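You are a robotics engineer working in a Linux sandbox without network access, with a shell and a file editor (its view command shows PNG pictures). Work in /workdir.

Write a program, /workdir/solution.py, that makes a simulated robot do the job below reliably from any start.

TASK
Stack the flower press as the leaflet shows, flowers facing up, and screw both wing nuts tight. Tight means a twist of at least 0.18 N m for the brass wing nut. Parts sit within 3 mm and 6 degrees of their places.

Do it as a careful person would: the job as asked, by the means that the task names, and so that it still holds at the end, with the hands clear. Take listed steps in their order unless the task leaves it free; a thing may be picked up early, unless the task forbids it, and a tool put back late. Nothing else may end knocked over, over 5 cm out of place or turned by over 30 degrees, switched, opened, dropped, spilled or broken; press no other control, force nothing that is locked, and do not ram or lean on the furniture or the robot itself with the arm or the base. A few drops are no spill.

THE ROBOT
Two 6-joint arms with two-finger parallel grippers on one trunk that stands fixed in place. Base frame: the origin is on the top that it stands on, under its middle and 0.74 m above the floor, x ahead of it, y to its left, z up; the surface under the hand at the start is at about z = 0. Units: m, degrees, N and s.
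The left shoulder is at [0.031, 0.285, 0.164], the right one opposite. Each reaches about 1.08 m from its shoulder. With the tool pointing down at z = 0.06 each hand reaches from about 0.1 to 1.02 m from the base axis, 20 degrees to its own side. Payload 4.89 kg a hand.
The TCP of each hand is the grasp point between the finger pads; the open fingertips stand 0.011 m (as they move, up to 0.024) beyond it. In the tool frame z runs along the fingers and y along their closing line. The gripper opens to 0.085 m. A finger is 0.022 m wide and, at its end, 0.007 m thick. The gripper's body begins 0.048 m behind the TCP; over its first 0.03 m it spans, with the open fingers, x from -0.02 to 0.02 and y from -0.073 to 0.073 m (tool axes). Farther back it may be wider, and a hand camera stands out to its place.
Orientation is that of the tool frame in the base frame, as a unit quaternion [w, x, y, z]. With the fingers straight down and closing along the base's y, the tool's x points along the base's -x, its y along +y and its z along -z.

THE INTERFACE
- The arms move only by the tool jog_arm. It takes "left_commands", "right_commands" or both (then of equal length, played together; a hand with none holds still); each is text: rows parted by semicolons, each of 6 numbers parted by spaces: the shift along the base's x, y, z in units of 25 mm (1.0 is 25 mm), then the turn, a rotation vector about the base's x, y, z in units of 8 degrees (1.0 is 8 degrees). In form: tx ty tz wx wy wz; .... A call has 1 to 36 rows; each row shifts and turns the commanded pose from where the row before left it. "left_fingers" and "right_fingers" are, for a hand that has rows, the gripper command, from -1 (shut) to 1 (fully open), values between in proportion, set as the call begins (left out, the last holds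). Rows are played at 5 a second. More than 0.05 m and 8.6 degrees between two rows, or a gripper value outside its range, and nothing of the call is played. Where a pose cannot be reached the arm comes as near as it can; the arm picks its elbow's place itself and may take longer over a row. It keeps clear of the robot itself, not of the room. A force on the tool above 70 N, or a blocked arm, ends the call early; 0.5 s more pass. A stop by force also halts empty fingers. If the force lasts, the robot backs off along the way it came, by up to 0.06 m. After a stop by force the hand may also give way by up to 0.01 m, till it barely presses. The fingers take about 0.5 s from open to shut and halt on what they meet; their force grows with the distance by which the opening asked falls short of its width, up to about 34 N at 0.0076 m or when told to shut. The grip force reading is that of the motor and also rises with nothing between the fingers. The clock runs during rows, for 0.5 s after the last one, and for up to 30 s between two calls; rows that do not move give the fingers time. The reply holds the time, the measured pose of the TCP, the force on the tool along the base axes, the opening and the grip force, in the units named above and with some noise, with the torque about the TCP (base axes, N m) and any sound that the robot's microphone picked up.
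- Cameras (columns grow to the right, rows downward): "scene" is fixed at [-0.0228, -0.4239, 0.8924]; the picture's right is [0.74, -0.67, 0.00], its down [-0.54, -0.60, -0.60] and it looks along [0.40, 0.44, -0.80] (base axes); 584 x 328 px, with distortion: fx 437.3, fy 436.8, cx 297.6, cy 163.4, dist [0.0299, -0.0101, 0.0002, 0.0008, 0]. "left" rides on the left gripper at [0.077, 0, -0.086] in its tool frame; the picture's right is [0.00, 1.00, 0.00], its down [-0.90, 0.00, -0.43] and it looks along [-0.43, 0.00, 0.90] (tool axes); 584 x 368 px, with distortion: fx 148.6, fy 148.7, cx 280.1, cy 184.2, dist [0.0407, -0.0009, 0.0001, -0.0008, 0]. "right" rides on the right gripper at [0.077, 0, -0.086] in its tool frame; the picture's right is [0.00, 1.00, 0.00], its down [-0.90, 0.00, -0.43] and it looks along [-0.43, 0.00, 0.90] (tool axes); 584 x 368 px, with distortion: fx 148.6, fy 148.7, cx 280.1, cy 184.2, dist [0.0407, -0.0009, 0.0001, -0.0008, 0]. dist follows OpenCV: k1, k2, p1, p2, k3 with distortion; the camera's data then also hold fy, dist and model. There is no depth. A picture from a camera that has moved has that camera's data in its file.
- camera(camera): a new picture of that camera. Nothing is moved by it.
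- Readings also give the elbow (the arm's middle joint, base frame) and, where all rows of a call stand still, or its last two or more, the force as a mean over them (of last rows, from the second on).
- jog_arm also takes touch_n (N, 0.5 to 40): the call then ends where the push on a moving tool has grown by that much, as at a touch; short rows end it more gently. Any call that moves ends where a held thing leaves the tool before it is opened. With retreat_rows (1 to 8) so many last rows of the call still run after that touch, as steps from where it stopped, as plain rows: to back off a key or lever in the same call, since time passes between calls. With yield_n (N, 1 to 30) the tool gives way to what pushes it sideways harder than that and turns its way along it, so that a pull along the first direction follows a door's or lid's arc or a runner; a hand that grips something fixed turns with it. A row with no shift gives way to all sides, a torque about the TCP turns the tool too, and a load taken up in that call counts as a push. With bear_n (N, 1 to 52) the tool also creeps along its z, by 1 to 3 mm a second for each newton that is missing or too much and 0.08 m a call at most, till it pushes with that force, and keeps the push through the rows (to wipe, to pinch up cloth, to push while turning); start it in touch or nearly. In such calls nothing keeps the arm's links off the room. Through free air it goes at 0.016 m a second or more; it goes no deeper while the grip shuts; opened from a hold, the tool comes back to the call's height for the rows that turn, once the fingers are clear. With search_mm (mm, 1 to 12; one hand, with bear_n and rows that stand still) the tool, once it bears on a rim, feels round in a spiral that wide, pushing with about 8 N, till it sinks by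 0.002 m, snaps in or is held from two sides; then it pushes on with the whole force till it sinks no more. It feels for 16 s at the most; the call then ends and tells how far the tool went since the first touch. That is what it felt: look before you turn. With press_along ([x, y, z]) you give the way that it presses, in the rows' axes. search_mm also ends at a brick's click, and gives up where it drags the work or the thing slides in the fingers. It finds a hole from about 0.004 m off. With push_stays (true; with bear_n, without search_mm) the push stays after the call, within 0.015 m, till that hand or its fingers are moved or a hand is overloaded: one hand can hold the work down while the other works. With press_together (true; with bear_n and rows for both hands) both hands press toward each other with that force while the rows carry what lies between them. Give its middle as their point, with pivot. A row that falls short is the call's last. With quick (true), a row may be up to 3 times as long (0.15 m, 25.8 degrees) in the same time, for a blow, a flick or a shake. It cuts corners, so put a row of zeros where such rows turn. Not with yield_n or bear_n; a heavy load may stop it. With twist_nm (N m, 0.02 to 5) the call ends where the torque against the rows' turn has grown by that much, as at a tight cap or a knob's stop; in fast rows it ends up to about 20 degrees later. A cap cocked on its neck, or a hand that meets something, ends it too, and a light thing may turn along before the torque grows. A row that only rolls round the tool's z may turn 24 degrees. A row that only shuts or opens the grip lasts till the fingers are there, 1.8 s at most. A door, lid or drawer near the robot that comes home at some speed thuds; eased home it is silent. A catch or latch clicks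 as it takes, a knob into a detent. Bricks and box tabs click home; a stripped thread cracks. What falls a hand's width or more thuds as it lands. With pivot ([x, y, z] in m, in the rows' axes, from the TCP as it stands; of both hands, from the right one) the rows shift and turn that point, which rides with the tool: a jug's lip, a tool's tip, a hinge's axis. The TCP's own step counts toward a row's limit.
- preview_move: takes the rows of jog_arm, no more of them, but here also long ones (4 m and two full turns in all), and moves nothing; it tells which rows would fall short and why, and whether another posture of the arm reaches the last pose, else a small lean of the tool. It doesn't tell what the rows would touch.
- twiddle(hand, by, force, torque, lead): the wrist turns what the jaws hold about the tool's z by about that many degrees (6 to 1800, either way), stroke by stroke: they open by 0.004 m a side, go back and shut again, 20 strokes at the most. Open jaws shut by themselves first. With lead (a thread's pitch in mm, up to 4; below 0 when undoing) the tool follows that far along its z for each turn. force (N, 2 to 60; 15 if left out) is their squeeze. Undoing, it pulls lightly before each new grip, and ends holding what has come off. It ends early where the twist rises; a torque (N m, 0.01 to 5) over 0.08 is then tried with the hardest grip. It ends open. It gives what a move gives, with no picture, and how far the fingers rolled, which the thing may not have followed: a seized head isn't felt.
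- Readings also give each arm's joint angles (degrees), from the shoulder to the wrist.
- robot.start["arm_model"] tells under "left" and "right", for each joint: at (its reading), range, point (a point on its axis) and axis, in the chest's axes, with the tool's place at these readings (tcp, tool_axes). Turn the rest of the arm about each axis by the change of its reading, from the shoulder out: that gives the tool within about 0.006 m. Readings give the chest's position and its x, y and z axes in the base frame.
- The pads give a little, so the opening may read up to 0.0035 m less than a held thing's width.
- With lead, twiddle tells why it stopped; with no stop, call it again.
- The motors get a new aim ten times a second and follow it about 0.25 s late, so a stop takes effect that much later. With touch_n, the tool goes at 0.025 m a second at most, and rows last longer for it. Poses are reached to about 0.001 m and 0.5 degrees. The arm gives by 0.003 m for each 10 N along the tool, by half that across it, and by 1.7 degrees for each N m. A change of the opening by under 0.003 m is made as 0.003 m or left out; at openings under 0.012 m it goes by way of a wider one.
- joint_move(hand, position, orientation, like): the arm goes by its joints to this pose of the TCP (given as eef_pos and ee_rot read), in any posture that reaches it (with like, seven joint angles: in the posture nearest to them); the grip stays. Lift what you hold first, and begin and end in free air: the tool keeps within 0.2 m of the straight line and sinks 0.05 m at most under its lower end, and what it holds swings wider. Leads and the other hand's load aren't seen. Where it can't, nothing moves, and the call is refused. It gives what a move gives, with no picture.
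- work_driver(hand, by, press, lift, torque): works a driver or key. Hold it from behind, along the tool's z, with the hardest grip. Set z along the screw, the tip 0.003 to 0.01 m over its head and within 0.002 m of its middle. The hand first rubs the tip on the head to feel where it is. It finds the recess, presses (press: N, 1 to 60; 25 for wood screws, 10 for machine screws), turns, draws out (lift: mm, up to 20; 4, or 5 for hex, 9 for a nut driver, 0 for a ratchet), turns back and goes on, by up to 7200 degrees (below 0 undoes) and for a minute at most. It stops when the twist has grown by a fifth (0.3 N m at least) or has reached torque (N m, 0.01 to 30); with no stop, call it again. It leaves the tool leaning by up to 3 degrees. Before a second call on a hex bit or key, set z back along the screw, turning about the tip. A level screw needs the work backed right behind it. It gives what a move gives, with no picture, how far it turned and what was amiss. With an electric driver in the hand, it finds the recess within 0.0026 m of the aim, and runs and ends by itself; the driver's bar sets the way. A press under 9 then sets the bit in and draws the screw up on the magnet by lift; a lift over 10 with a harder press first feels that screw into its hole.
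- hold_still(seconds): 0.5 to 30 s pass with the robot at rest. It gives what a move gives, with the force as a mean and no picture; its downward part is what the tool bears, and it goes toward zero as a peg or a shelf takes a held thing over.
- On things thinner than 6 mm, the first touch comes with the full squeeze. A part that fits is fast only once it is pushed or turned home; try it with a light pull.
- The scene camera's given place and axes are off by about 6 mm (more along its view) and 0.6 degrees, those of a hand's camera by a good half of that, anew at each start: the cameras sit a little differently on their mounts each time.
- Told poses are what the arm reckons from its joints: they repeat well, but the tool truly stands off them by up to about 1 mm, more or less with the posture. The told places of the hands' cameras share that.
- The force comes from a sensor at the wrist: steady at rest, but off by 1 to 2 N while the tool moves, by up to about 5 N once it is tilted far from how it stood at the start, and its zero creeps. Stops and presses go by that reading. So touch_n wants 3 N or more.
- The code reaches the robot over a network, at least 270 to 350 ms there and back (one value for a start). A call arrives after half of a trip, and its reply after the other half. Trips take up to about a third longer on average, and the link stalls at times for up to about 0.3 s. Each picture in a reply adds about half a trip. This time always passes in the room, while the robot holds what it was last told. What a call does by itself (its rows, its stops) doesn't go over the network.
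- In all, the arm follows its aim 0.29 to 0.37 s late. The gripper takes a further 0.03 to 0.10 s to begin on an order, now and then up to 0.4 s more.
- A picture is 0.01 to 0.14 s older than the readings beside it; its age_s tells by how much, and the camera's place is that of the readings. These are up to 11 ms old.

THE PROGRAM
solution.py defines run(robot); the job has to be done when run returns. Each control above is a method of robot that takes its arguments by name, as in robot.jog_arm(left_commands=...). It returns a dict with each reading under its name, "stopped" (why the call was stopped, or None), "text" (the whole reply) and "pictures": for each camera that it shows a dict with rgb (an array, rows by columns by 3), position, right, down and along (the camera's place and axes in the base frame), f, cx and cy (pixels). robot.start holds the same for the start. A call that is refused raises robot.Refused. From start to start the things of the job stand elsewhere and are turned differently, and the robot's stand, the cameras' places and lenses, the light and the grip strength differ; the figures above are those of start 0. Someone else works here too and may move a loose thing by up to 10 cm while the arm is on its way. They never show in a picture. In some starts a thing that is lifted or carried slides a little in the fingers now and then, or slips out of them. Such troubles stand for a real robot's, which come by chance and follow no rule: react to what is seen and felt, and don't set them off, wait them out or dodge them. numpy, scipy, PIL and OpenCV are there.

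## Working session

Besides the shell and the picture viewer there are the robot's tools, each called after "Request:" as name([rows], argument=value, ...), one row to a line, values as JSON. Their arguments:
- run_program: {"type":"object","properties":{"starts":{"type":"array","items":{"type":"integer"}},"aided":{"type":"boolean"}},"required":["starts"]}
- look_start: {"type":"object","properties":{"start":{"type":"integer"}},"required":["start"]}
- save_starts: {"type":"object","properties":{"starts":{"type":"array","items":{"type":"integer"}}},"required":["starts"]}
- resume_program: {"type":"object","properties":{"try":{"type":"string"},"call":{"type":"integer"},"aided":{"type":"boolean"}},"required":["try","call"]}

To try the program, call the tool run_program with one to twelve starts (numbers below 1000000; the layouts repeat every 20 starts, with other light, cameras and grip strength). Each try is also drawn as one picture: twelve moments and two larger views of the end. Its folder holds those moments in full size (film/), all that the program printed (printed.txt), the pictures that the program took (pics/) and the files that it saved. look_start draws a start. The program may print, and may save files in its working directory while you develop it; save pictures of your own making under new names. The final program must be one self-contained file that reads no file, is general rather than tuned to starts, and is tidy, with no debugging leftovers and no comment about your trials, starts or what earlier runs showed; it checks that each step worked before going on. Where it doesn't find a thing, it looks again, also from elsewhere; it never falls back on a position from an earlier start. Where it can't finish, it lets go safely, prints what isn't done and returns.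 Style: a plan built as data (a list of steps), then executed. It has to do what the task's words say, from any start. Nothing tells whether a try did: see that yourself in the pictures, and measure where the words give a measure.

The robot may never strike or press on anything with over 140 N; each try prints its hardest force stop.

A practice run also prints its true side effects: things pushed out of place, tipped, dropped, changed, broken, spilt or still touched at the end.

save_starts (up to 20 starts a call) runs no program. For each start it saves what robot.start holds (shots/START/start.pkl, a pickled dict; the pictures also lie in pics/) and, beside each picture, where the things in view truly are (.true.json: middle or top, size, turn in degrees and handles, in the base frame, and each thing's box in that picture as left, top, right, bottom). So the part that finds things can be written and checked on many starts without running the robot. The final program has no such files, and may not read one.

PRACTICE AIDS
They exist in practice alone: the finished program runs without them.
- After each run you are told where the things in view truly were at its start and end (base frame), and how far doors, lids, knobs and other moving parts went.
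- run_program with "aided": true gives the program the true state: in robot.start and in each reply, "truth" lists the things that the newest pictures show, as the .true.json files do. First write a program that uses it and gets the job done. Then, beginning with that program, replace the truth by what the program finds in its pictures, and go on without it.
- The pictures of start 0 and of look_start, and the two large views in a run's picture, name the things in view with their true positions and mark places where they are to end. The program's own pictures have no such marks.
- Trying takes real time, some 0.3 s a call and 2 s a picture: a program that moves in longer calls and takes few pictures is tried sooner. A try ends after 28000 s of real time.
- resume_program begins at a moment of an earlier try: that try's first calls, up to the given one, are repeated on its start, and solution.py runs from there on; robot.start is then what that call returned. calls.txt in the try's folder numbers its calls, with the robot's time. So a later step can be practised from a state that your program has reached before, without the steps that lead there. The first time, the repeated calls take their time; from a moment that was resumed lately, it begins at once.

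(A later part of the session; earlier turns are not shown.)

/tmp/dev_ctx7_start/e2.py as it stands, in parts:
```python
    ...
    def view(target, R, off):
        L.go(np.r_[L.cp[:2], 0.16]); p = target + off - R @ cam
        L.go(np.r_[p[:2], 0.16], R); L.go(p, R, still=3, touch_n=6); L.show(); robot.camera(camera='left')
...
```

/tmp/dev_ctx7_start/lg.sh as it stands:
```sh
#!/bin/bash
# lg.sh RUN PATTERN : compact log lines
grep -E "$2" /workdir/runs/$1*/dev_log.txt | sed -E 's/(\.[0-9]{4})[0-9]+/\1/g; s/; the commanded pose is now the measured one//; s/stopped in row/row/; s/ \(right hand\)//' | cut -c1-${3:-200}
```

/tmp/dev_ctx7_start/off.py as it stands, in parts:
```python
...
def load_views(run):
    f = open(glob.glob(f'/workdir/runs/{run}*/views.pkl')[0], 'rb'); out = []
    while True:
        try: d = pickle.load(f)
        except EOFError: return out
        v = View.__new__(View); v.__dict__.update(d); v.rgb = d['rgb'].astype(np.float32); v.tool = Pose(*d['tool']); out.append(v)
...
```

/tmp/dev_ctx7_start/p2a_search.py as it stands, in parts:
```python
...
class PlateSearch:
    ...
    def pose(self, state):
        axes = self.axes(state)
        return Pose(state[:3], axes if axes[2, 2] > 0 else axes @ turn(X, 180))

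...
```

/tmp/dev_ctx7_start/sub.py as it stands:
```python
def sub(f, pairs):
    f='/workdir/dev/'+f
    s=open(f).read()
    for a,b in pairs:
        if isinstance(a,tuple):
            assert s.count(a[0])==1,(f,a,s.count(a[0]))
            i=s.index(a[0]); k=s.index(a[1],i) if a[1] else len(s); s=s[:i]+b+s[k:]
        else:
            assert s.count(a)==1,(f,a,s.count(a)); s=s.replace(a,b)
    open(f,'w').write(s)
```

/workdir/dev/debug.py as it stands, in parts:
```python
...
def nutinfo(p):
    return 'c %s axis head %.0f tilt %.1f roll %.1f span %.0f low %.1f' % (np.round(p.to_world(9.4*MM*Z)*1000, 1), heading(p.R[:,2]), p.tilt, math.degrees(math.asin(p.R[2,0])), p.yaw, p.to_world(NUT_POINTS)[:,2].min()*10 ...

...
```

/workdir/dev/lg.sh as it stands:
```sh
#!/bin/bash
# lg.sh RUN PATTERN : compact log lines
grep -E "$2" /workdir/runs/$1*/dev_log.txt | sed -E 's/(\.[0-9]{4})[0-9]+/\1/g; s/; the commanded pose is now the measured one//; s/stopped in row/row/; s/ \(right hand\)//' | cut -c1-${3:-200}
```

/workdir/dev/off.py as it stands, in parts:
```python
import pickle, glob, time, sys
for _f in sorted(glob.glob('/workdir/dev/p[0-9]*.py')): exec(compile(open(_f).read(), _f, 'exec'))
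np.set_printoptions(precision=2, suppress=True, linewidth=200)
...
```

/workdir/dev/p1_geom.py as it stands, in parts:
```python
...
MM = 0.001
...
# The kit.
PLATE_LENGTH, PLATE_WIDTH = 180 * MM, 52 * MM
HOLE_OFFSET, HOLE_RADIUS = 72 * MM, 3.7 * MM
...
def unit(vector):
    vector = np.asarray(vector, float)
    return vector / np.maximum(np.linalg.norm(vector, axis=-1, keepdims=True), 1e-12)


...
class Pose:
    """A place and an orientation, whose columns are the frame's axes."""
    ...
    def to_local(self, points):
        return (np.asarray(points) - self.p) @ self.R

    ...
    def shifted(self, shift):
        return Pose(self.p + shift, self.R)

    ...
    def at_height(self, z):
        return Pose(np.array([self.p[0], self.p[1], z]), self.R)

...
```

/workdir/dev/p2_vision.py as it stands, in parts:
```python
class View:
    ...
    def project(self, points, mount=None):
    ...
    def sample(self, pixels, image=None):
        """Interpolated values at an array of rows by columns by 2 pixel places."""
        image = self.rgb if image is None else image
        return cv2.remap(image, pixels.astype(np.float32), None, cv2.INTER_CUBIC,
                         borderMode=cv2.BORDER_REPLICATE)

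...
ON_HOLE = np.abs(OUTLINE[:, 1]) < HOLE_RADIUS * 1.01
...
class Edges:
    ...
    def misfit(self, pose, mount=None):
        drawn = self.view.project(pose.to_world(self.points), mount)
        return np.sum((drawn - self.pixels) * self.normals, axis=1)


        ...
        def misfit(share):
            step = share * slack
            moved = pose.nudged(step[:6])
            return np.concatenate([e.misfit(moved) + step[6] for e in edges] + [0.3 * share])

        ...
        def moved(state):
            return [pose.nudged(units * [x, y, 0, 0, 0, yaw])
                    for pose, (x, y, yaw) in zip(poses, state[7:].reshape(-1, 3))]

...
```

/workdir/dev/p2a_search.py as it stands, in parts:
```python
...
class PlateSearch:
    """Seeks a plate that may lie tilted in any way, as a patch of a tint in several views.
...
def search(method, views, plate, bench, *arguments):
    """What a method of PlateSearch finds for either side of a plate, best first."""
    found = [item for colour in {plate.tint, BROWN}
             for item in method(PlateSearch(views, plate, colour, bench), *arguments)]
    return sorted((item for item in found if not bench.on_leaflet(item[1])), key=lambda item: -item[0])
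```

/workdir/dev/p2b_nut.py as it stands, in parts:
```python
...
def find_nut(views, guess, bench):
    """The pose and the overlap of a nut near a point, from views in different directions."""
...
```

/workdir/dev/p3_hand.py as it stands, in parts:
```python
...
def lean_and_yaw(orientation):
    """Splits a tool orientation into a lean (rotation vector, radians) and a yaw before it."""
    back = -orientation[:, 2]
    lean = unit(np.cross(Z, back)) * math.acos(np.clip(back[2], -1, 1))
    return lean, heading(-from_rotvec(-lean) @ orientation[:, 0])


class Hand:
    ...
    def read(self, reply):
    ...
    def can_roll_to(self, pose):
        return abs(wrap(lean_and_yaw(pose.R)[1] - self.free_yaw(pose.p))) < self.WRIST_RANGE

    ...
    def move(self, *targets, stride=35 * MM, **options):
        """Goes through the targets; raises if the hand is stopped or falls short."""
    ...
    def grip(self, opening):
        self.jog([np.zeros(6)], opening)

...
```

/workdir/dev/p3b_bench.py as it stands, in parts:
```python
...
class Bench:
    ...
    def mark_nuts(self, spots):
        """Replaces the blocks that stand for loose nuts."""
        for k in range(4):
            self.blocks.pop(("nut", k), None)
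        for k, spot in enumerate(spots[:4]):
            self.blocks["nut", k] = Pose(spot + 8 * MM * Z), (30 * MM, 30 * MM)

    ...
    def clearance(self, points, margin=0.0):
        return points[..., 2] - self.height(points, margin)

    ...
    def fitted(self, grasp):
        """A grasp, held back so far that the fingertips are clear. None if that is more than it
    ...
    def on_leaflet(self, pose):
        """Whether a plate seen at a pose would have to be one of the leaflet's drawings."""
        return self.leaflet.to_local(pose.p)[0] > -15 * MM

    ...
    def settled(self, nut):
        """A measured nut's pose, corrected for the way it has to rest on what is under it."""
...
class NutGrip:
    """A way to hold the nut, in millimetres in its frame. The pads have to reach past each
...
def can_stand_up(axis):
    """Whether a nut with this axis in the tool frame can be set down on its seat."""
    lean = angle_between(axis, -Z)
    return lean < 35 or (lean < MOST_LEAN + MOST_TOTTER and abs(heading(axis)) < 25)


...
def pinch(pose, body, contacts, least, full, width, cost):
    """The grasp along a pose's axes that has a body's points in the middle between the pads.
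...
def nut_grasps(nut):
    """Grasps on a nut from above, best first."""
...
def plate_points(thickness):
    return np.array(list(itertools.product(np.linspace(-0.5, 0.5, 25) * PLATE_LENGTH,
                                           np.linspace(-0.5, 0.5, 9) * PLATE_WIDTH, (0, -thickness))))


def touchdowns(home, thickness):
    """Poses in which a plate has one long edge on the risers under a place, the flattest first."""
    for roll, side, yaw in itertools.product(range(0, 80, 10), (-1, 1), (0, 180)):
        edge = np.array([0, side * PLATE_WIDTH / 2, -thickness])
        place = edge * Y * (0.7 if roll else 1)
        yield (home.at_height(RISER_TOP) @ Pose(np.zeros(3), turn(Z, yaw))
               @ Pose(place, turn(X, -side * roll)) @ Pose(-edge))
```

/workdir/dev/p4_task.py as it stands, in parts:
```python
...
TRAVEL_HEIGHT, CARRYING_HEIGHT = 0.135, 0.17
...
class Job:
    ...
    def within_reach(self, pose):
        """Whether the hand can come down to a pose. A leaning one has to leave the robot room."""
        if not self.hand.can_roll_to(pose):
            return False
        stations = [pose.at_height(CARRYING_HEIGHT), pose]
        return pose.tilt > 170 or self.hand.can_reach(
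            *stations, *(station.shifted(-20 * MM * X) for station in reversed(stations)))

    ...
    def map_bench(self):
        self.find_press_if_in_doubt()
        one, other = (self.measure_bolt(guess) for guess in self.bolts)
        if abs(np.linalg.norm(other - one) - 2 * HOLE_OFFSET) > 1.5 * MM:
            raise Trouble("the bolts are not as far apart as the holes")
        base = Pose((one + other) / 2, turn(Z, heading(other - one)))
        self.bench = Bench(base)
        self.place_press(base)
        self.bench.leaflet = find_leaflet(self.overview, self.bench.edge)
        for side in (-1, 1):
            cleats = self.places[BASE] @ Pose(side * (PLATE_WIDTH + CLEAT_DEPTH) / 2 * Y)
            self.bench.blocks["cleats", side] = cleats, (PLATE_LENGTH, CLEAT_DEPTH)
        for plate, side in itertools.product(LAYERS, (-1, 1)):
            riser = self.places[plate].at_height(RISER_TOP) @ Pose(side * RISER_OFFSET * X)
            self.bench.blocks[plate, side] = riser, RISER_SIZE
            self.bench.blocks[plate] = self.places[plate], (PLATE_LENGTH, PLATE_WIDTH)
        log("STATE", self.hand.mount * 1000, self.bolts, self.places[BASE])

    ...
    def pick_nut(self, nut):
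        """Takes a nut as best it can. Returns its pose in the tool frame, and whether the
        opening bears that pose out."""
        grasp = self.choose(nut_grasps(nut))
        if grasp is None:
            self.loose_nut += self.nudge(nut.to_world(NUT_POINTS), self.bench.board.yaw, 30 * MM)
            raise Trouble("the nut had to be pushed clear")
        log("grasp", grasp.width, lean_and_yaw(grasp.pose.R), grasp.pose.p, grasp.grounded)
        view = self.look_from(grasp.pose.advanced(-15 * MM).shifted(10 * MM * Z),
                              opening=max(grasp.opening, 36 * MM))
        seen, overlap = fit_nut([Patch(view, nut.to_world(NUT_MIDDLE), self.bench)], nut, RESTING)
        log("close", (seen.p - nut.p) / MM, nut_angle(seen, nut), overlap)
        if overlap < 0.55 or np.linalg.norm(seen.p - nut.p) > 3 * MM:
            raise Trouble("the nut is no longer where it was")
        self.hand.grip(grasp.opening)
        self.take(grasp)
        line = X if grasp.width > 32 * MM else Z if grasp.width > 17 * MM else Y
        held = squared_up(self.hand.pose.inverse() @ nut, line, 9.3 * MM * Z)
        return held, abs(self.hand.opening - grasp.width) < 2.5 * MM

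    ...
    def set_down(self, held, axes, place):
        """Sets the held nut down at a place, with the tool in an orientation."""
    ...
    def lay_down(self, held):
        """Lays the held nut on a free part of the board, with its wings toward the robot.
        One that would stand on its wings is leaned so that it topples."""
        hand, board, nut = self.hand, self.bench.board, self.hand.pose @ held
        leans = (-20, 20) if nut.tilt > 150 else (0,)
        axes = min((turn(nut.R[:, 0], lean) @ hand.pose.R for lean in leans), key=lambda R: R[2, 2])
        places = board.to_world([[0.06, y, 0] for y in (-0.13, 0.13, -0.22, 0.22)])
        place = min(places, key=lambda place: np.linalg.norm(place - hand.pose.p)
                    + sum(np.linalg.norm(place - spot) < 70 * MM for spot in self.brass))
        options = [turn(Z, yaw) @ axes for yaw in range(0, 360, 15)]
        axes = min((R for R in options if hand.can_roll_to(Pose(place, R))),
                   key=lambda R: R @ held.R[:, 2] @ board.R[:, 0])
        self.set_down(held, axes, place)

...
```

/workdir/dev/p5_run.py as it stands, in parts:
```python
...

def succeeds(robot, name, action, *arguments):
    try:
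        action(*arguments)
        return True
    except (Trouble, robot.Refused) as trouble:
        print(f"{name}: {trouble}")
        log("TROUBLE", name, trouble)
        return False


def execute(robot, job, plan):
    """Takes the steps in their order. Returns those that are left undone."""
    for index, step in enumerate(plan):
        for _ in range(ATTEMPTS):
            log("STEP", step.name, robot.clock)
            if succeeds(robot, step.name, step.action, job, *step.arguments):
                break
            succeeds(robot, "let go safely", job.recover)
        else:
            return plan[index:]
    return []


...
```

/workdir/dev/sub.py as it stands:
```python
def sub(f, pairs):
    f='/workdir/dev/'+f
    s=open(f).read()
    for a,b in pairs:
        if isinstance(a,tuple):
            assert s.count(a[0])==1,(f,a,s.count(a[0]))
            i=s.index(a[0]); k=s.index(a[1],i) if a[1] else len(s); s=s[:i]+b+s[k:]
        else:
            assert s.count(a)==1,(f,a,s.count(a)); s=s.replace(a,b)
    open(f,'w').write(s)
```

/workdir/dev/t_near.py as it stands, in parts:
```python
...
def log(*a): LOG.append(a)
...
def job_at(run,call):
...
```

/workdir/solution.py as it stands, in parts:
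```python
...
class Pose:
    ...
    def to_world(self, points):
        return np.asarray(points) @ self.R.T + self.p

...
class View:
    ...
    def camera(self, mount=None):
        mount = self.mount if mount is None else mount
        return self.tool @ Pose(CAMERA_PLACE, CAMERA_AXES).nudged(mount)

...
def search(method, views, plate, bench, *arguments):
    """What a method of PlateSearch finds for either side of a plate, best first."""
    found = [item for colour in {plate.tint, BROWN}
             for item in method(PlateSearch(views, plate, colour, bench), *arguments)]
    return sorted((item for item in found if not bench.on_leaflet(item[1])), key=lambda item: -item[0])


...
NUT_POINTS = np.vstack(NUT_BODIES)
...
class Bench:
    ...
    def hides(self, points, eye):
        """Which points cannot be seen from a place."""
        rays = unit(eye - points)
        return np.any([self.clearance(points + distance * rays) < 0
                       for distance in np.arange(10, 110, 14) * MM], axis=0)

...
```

```bash
cd /workdir && dev/lg.sh 021_start100 '^#(90[5-6]|93[1-3]|96[2-4]|99[0-2]) ' 260; cat > /tmp/b.py <<'E'
exec(open('/workdir/dev/t_near.py').read())
V=load_views('021_start100')
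for c,g in ((932,(375.5,171.9,17.3)),(905,(365.2,115.2,17.5))):
    j=job_at('021_start100',c); vs=[v for v in V if v.call<=c][-3:]; j.bench.mark_nuts([])
    nut,ov=find_nut(vs,np.array(g)*MM,j.bench); nut=j.bench.settled(nut); print(nutinfo(nut))
    for k,gr in zip(range(12),nut_grasps(nut)):
        f=j.bench.fitted(gr); print('  ',round(gr.cost,2),gr.width,np.degrees(lean_and_yaw(gr.pose.R)[0]),round(lean_and_yaw(gr.pose.R)[1]),can_stand_up(nut.R[:,2]@gr.pose.R),f and round(f.cost,2),j.hand.can_roll_to(gr.pose))
E
python3 /tmp/b.py
```

```text
#905 nut c [365.2 115.2  17.5] axis head 155 tilt 121.4 roll 2.2 span -116 low 10.6 0.788 (((0.264 -0.032 0.08) 19 0) ((0.366 0.115 0.017) -116 120))
#906    preview every row is in reach
#906 grasp 0.0346 ([0.0000 -0.0000 0.0000] -42.14) [0.3585 0.1192 0.0343] True
#932 nut c [375.5 171.9  17.3] axis head -159 tilt 124.8 roll 2.7 span -71 low 9.9 0.8108 (((0.264 -0.032 0.08) 19 0) ((0.376 0.172 0.017) -71 120))
#932 grasp 0.0346 ([-0.0657 -0.0235 0.0000] 19.67) [0.3717 0.1720 0.0360] True
#963 nut c [364.7 164.5  16.9] axis head -163 tilt 125.3 roll -1.1 span 107 low 9.8 0.781 (((0.264 -0.032 0.08) 19 0) ((0.365 0.165 0.017) -73 120))
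#963 grasp 0.0346 ([0.0000 -0.0000 0.0000] -163.3) [0.3613 0.1634 0.0344] True
#990 nut c [371.6 169.6  16.7] axis head -176 tilt 124.4 roll 2.3 span -88 low 9.4 0.7986 (((0.264 -0.032 0.08) 19 0) ((0.372 0.169 0.017) -88 120))
#991    preview every row is in reach
#992    preview every row is in reach
#992 grasp 0.0346 ([0.0184 -0.4185 0.0000] 2.52) [0.3631 0.1691 0.0369] True
c [375.48 171.88  17.87] axis head -159 tilt 120.0 roll 2.8 spanhead -70 low 11.0
   4.46 0.0346 [  4.52 -23.89   0.  ] 20 True None True
   4.54 0.0346 [  8.06 -22.61   0.  ] 20 True None True
   4.74 0.0346 [ 11.61 -21.36   0.  ] 19 True None True
   4.95 0.0346 [  4.52 -23.89   0.  ] 20 True None True
   4.95 0.0346 [  4.52 -23.89   0.  ] 20 True None True
   5.03 0.0346 [  8.06 -22.61   0.  ] 20 True None True
   5.03 0.0346 [  8.06 -22.61   0.  ] 20 True None True
   5.23 0.0346 [ 11.61 -21.36   0.  ] 19 True None True
   5.23 0.0346 [ 11.61 -21.36   0.  ] 19 True None True
   5.46 0.0346 [  4.52 -23.89   0.  ] 20 True None True
   5.46 0.0346 [  4.52 -23.89   0.  ] 20 True None True
   5.54 0.0346 [  8.06 -22.61   0.  ] 20 True None True
c [365.22 115.06  17.78] axis head 155 tilt 120.0 roll 2.5 spanhead -117 low 11.0
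   4.48 0.0346 [-14.14 -19.78   0.  ] -26 True None True
   4.52 0.0346 [-10.77 -21.45   0.  ] -27 True None True
   4.72 0.0346 [ -7.41 -23.15   0.  ] -28 True None True
   4.97 0.0346 [-14.14 -19.78   0.  ] -26 True None True
   4.97 0.0346 [-14.14 -19.78   0.  ] -26 True None True
   5.01 0.0346 [-10.77 -21.45   0.  ] -27 True None True
   5.01 0.0346 [-10.77 -21.45   0.  ] -27 True None True
   5.21 0.0346 [ -7.41 -23.15   0.  ] -28 True None True
   5.21 0.0346 [ -7.41 -23.15   0.  ] -28 True None True
   5.48 0.0346 [-14.14 -19.78   0.  ] -26 True None True
   5.48 0.0346 [-14.14 -19.78   0.  ] -26 True None True
   5.52 0.0346 [-10.77 -21.45   0.  ] -27 True None True
```

```bash
cd /workdir && python3 - <<'E'
exec(open('/workdir/dev/sub.py').read())
sub('p4_task.py',[
('''        if overlap < 0.55 or np.linalg.norm(seen.p - nut.p) > 3 * MM:
''','''        in_sight = self.bench.hides(nut.to_world(NUT_POINTS), view.camera().p).mean() < 0.25
        if in_sight and (overlap < 0.55 or np.linalg.norm(seen.p - nut.p) > 3 * MM):
'''),
('for y in (-0.13, 0.13, -0.22, 0.22)','for y in (-0.155, 0.155, -0.24, 0.24)'),
])
E
cat > dev/final.py <<'E'
"""Builds the final solution.py from dev/p*.py without the log lines."""
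import ast, glob, re, sys
src = ''.join(open(f).read().strip('\n') + '\n\n\n' for f in sorted(glob.glob('/workdir/dev/p[0-9]*.py')))
lines = [l for l in src.split('\n') if not re.match(r'\s*log\(', l)]
src = re.sub(r'\n{4,}', '\n\n\n', '\n'.join(lines)).rstrip('\n') + '\n'
tree = ast.parse(src)
assert not re.search(r'(?<![\w.])log\(', src)
open('/workdir/solution.py', 'w').write(src)
# unused names
names = [n.id for n in ast.walk(tree) if isinstance(n, ast.Name) and isinstance(n.ctx, ast.Load)] + [n.attr for n in ast.walk(tree) if isinstance(n, ast.Attribute) and isinstance(n.ctx, ast.Load)]
for n in ast.walk(tree):
    if isinstance(n, (ast.FunctionDef, ast.ClassDef)) and n.name not in names and not n.name.startswith('__'): print('unused def', n.name)
    if isinstance(n, ast.FunctionDef):
        loads = {m.id for m in ast.walk(n) if isinstance(m, ast.Name) and isinstance(m.ctx, ast.Load)}
        stores = {m.id for m in ast.walk(n) if isinstance(m, ast.Name) and isinstance(m.ctx, ast.Store)} | {a.arg for a in n.args.args}
        for s in stores - loads - {'_', 'self'}: print('unused local', n.name, s)
    if isinstance(n, ast.Attribute) and isinstance(n.ctx, ast.Store) and n.attr not in names: print('unused attr', n.attr)
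for n in tree.body:
    if isinstance(n, ast.Assign):
        for m in ast.walk(n):
            if isinstance(m, ast.Name) and isinstance(m.ctx, ast.Store) and m.id not in names: print('unused global', m.id)
import builtins
defined = set(dir(builtins)) | {n.name for n in ast.walk(tree) if isinstance(n, (ast.FunctionDef, ast.ClassDef))} | {n.id for n in ast.walk(tree) if isinstance(n, ast.Name) and isinstance(n.ctx, ast.Store)} | {a.arg for a in ast.walk(tree) if isinstance(a, ast.arg)} | {(a.asname or a.name).split('.')[0] for a in ast.walk(tree) if isinstance(a, ast.alias)} | {h.name for h in ast.walk(tree) if isinstance(h, ast.ExceptHandler)}
for n in ast.walk(tree):
    if isinstance(n, ast.Name) and n.id not in defined: print('undefined', n.id, n.lineno)
for k, l in enumerate(src.split('\n'), 1):
    if len(l) > 100: print('long', k, len(l))
print(src.count('\n'), 'lines')
E
python3 dev/final.py
```

```text
unused def run
unused attr wrist
unused global FINGER_HALF_WIDTH
long 193 102
long 278 101
long 507 103
long 532 102
long 547 102
long 575 110
long 599 103
long 696 102
long 979 103
long 987 103
long 1045 104
long 1049 103
long 1092 104
long 1095 104
long 1110 106
long 1115 101
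long 1118 108
long 1129 102
long 1227 101
long 1246 110
long 1340 105
long 1383 103
long 1438 101
long 1575 101
long 1657 101
1829 lines
```

```bash
cd /workdir && awk 'length>100{print FILENAME":"FNR": "$0}' dev/p[0-9]*.py | grep -vE ': *log\('; grep -n "wrist\b" dev/p[0-9]*.py | grep -v '"""' ; grep -n FINGER_HALF dev/p*.py
```

```text
dev/p2_vision.py:50:         points = pose.to_world(list(itertools.product(steps * size[0], steps * size[1], (0, -depth))))
dev/p2_vision.py:135:         usable &= np.where(ON_HOLE, scale * HOLE_RADIUS > 2.2, solid | (flank < 0.3) | (flank > 3.5))
dev/p2a_search.py:25:             self.evidence.append(np.float32(np.dstack([likeness * (1 - doubt), 1 - likeness * doubt])))
dev/p2a_search.py:50:         for name, (pose, size) in sorted(self.bench.blocks.items(), key=lambda item: item[1][0].p[2]):
dev/p2a_search.py:65:             sums = sums + np.clip(view.sample(view.project(points), evidence), 0, 1) * seen[..., None]
dev/p2a_search.py:93:         states = self.random.uniform([*low, 15 * MM, -90, -20, -70], [*high, 80 * MM, 90, 20, 70], (30000, 6))
dev/p2a_search.py:119:     return sorted((item for item in found if not bench.on_leaflet(item[1])), key=lambda item: -item[0])
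dev/p2b_nut.py:97:         parts = [patch.misfit(moved(state - 1), (state[6] - 1) * slack[6], blur) for patch in patches]
dev/p3b_bench.py:82:         for angle, aside, side in itertools.product(range(0, 360, 45), (0, -8, 8, -16, 16), (-90, 90)):
dev/p3b_bench.py:90:                 blocked = min(self.clearance(body + share * way, -MM).min() for share in (0.3, 0.6, 1))
dev/p3b_bench.py:148: BY_WING_TIPS = NutGrip(X, 34.6, (0, 0, 13.5), [(-17.3, 16.45), (17.3, 16.45)], 1.2, 6, leeway=6, cost=2)
dev/p3b_bench.py:152: BY_CORNERS = [NutGrip(unit([side, 0, 1]), 18.6, (0, 0, 10), [(-side * 14.85, 5), (side * 15.55, 18.6)],
dev/p3b_bench.py:195:             cost += 0.05 * askew + 0.2 * max(askew - 15, 0) + 5 * (not can_stand_up(nut.R[:, 2] @ axes))
dev/p3b_bench.py:198:         pose = Pose(nut.to_world(np.array(grip.centre) * MM), axes) @ Pose(share * grip.leeway * MM * X)
dev/p3b_bench.py:213:             (0, 20, -20, 40, -40, 60, -60, 76, -76), (0, 180), (0, 20, -20), (0, 10, 20, 30, 60, 75, 90)):
dev/p3b_bench.py:218:         cost = 0.1 * (abs(offset) + abs(pitch) + lean) + 0.2 * askew + bool(flip) + 15 * (not square)
dev/p3b_bench.py:221:             grasp = pinch(tool, cut.reshape(-1, 3), cut[[0, -1]], 3 * MM, thickness - 1.5 * MM, width, cost)
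dev/p3b_bench.py:232:                                            np.linspace(-0.5, 0.5, 9) * PLATE_WIDTH, (0, -thickness))))
dev/p4_task.py:90:             if fitted and not (best and best.cost <= fitted.cost) and self.within_reach(fitted.pose):
dev/p4_task.py:110:         hand.move(hand.pose.shifted(-5 * MM * way), hand.pose.shifted(-5 * MM * way).at_height(TRAVEL_HEIGHT))
dev/p4_task.py:208:         self.bench.blocks[self.stacked[-1]] = base.at_height(self.stack_top), (PLATE_LENGTH, PLATE_WIDTH)
dev/p4_task.py:253:             yield from (pose for _, pose in search(PlateSearch.anywhere, views, plate, self.bench)[:3])
dev/p4_task.py:311:         """If a hole of the held plate is on a bolt, levels the plate so that it cannot jam there."""
dev/p4_task.py:459:             self.brass = [spot for spot in spots if self.bench.leaflet.to_local(spot)[0] < 0 and all(
dev/p4_task.py:547:         self.set_down(held, next(R for R in options if self.hand.can_roll_to(Pose(place, R))), place)
dev/p3_hand.py:37:        self.wrist = reply[f"{self.side}_joint angles"][-1]
dev/p4_task.py:361:            log("handover", other.opening, other.force, hand.force, other.wrist)
dev/p4_task.py:373:            log("handback", hand.opening, other.force, hand.force, other.wrist)
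dev/p1_geom.py:38:FINGER_HALF_WIDTH = 11 * MM
```

```bash
cd /workdir && cp -r dev dev_ctx8_backup && python3 - <<'E'
exec(open('/workdir/dev/sub.py').read())
sub('p1_geom.py',[('FINGER_HALF_WIDTH = 11 * MM\n',''),
('PLATE_LENGTH, PLATE_WIDTH = 180 * MM, 52 * MM','PLATE_SIZE = PLATE_LENGTH, PLATE_WIDTH = 180 * MM, 52 * MM')])
sub('p3_hand.py',[('''        self.wrist = reply[f"{self.side}_joint angles"][-1]\n''','')])
sub('p2_vision.py',[
('''        points = pose.to_world(list(itertools.product(steps * size[0], steps * size[1], (0, -depth))))
''','''        grid = itertools.product(steps * size[0], steps * size[1], (0, -depth))
        points = pose.to_world(list(grid))
'''),
('''        usable &= np.where(ON_HOLE, scale * HOLE_RADIUS > 2.2, solid | (flank < 0.3) | (flank > 3.5))
''','''        distinct = solid | (flank < 0.3) | (flank > 3.5)
        usable &= np.where(ON_HOLE, scale * HOLE_RADIUS > 2.2, distinct)
'''),
])
sub('p2a_search.py',[
('''            self.evidence.append(np.float32(np.dstack([likeness * (1 - doubt), 1 - likeness * doubt])))
''','''            in_favour, weight = likeness * (1 - doubt), 1 - likeness * doubt
            self.evidence.append(np.float32(np.dstack([in_favour, weight])))
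'''),
('''        for name, (pose, size) in sorted(self.bench.blocks.items(), key=lambda item: item[1][0].p[2]):
''','''        lowest_first = sorted(self.bench.blocks.items(), key=lambda item: item[1][0].p[2])
        for name, (pose, size) in lowest_first:
'''),
('''            sums = sums + np.clip(view.sample(view.project(points), evidence), 0, 1) * seen[..., None]
''','''            found = np.clip(view.sample(view.project(points), evidence), 0, 1)
            sums = sums + found * seen[..., None]
'''),
('''        states = self.random.uniform([*low, 15 * MM, -90, -20, -70], [*high, 80 * MM, 90, 20, 70], (30000, 6))
''','''        states = self.random.uniform([*low, 15 * MM, -90, -20, -70], [*high, 80 * MM, 90, 20, 70],
                                     (30000, 6))
'''),
('''             for item in method(PlateSearch(views, plate, colour, bench), *arguments)]
    return sorted((item for item in found if not bench.on_leaflet(item[1])), key=lambda item: -item[0])
''','''             for item in method(PlateSearch(views, plate, colour, bench), *arguments)
             if not bench.on_leaflet(item[1])]
    return sorted(found, key=lambda item: -item[0])
'''),
])
sub('p2b_nut.py',[
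('''        parts = [patch.misfit(moved(state - 1), (state[6] - 1) * slack[6], blur) for patch in patches]
''','''        trial, swell = moved(state - 1), (state[6] - 1) * slack[6]
        parts = [patch.misfit(trial, swell, blur) for patch in patches]
'''),
])
sub('p3b_bench.py',[
('''        for angle, aside, side in itertools.product(range(0, 360, 45), (0, -8, 8, -16, 16), (-90, 90)):
''','''        for angle, aside, side in itertools.product(
                range(0, 360, 45), (0, -8, 8, -16, 16), (-90, 90)):
'''),
('''                blocked = min(self.clearance(body + share * way, -MM).min() for share in (0.3, 0.6, 1))
''','''                blocked = min(self.clearance(body + k * way, -MM).min() for k in (0.3, 0.6, 1))
'''),
('''BY_WING_TIPS = NutGrip(X, 34.6, (0, 0, 13.5), [(-17.3, 16.45), (17.3, 16.45)], 1.2, 6, leeway=6, cost=2)
''','''BY_WING_TIPS = NutGrip(X, 34.6, (0, 0, 13.5), [(-17.3, 16.45), (17.3, 16.45)], 1.2, 6,
                       leeway=6, cost=2)
'''),
('''BY_CORNERS = [NutGrip(unit([side, 0, 1]), 18.6, (0, 0, 10), [(-side * 14.85, 5), (side * 15.55, 18.6)],
                      1.2, 5, leeway=4, cost=6) for side in (-1, 1)]
''','''BY_CORNERS = [NutGrip(unit([side, 0, 1]), 18.6, (0, 0, 10),
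                      [(-side * 14.85, 5), (side * 15.55, 18.6)], 1.2, 5, leeway=4, cost=6)
              for side in (-1, 1)]
'''),
('''            cost += 0.05 * askew + 0.2 * max(askew - 15, 0) + 5 * (not can_stand_up(nut.R[:, 2] @ axes))
''','''            cost += 0.05 * askew + 0.2 * max(askew - 15, 0)
            cost += 0 if can_stand_up(nut.R[:, 2] @ axes) else 5
'''),
('''        pose = Pose(nut.to_world(np.array(grip.centre) * MM), axes) @ Pose(share * grip.leeway * MM * X)
''','''        centre = nut.to_world(np.array(grip.centre) * MM)
        pose = Pose(centre, axes) @ Pose(share * grip.leeway * MM * X)
'''),
('''            (0, 20, -20, 40, -40, 60, -60, 76, -76), (0, 180), (0, 20, -20), (0, 10, 20, 30, 60, 75, 90)):
''','''            (0, 20, -20, 40, -40, 60, -60, 76, -76), (0, 180), (0, 20, -20),
            (0, 10, 20, 30, 60, 75, 90)):
'''),
('''        cost = 0.1 * (abs(offset) + abs(pitch) + lean) + 0.2 * askew + bool(flip) + 15 * (not square)
        if slant < 45:
            width = np.ptp(tool.to_local(cut)[..., 1])
            grasp = pinch(tool, cut.reshape(-1, 3), cut[[0, -1]], 3 * MM, thickness - 1.5 * MM, width, cost)
        else:
            grasp = pinch(tool, cut.reshape(-1, 3), cut[:1], 12 * MM, 22 * MM, thickness, cost)
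''','''        cost = 0.1 * (abs(offset) + abs(pitch) + lean) + 0.2 * askew + bool(flip)
        cost += 0 if square else 15
        body = cut.reshape(-1, 3)
        if slant < 45:
            width = np.ptp(tool.to_local(body)[:, 1])
            grasp = pinch(tool, body, cut[[0, -1]], 3 * MM, thickness - 1.5 * MM, width, cost)
        else:
            grasp = pinch(tool, body, cut[:1], 12 * MM, 22 * MM, thickness, cost)
'''),
(('''    return np.array(list(itertools.product(np.linspace(-0.5, 0.5, 25)''','''

def touchdowns'''),'''    xs, ys = np.linspace(-0.5, 0.5, 25) * PLATE_LENGTH, np.linspace(-0.5, 0.5, 9) * PLATE_WIDTH
    return np.array(list(itertools.product(xs, ys, (0, -thickness))))
'''),
])
sub('p4_task.py',[
('''            if fitted and not (best and best.cost <= fitted.cost) and self.within_reach(fitted.pose):
''','''            if fitted and (not best or fitted.cost < best.cost) and self.within_reach(fitted.pose):
'''),
('''        hand.move(hand.pose.shifted(-5 * MM * way), hand.pose.shifted(-5 * MM * way).at_height(TRAVEL_HEIGHT))
''','''        back = hand.pose.shifted(-5 * MM * way)
        hand.move(back, back.at_height(TRAVEL_HEIGHT))
'''),
('base.at_height(self.stack_top), (PLATE_LENGTH, PLATE_WIDTH)','base.at_height(self.stack_top), PLATE_SIZE'),
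('self.places[plate], (PLATE_LENGTH, PLATE_WIDTH)','self.places[plate], PLATE_SIZE'),
('''            yield from (pose for _, pose in search(PlateSearch.anywhere, views, plate, self.bench)[:3])
''','''            for _, pose in search(PlateSearch.anywhere, views, plate, self.bench)[:3]:
                yield pose
'''),
('"""If a hole of the held plate is on a bolt, levels the plate so that it cannot jam there."""','"""If a hole of the held plate is on a bolt, levels the plate so that it cannot jam."""'),
('''            self.brass = [spot for spot in spots if self.bench.leaflet.to_local(spot)[0] < 0 and all(
                np.linalg.norm(spot - self.bolts[k]) > 35 * MM for k in self.turned)]
''','''            self.brass = [spot for spot in spots if self.bench.leaflet.to_local(spot)[0] < 0
                          and all(math.dist(spot, self.bolts[k]) > 35 * MM for k in self.turned)]
'''),
('''        self.set_down(held, next(R for R in options if self.hand.can_roll_to(Pose(place, R))), place)
''','''        axes = next(R for R in options if self.hand.can_roll_to(Pose(place, R)))
        self.set_down(held, axes, place)
'''),
('log("handover", other.opening, other.force, hand.force, other.wrist)','log("handover", other.opening, other.force, hand.force)'),
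('log("handback", hand.opening, other.force, hand.force, other.wrist)','log("handback", hand.opening, other.force, hand.force)'),
])
sub('p5_run.py',[
('''def succeeds(robot, name, action, *arguments):
    try:''','''def succeeds(robot, name, action, *arguments):
    """Whether an action goes through. Numbers that defeat a fit are one more trouble."""
    try:'''),
('except (Trouble, robot.Refused) as trouble:','except (Trouble, robot.Refused, ValueError, cv2.error) as trouble:'),
('''def execute(robot, job, plan):
    """Takes the steps in their order. Returns those that are left undone."""''','''def execute(robot, job, plan):
    """Takes the steps in their order, each until it has worked. Returns those left undone."""'''),
])
E
python3 dev/final.py; python3 -c "import sys; print(sys.version)"; python3 dev/t_first.py 020_start100 | cut -c1-200; python3 dev/t_near.py 020_start103 | head -3
```

```text
unused def run
1847 lines
3.13.15 (main, Aug  5 2026, 12:25:43) [GCC 15.3.0]
tart100 base n2 sh0.75 pr0.00 d0.08 | yell n1 sh1.00 pr0.34 d0.05 | pink n1 sh1.00 pr0.39 d0.03 | blue n1 sh1.00 pr0.35 d0.04 | whit n1 sh1.00 pr0.00 d0.05 | wood n1 sh1.00 pr0.32 d0.02
020_start103 100 yellow pad [-90. 170.] err 0.4 dtilt 0.6 dyaw 0.4 score 1.39 n 10 back 4.5s 
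020_start103 123 yellow pad [-91. 180.] err 0.2 dtilt 0.2 dyaw -0.0 score 1.46 n 10 back 4.2s 
020_start103 181 yellow pad [-90.  27.] err 0.8 dtilt -0.5 dyaw 0.1 score 1.42 n 5 front 3.8s 
```

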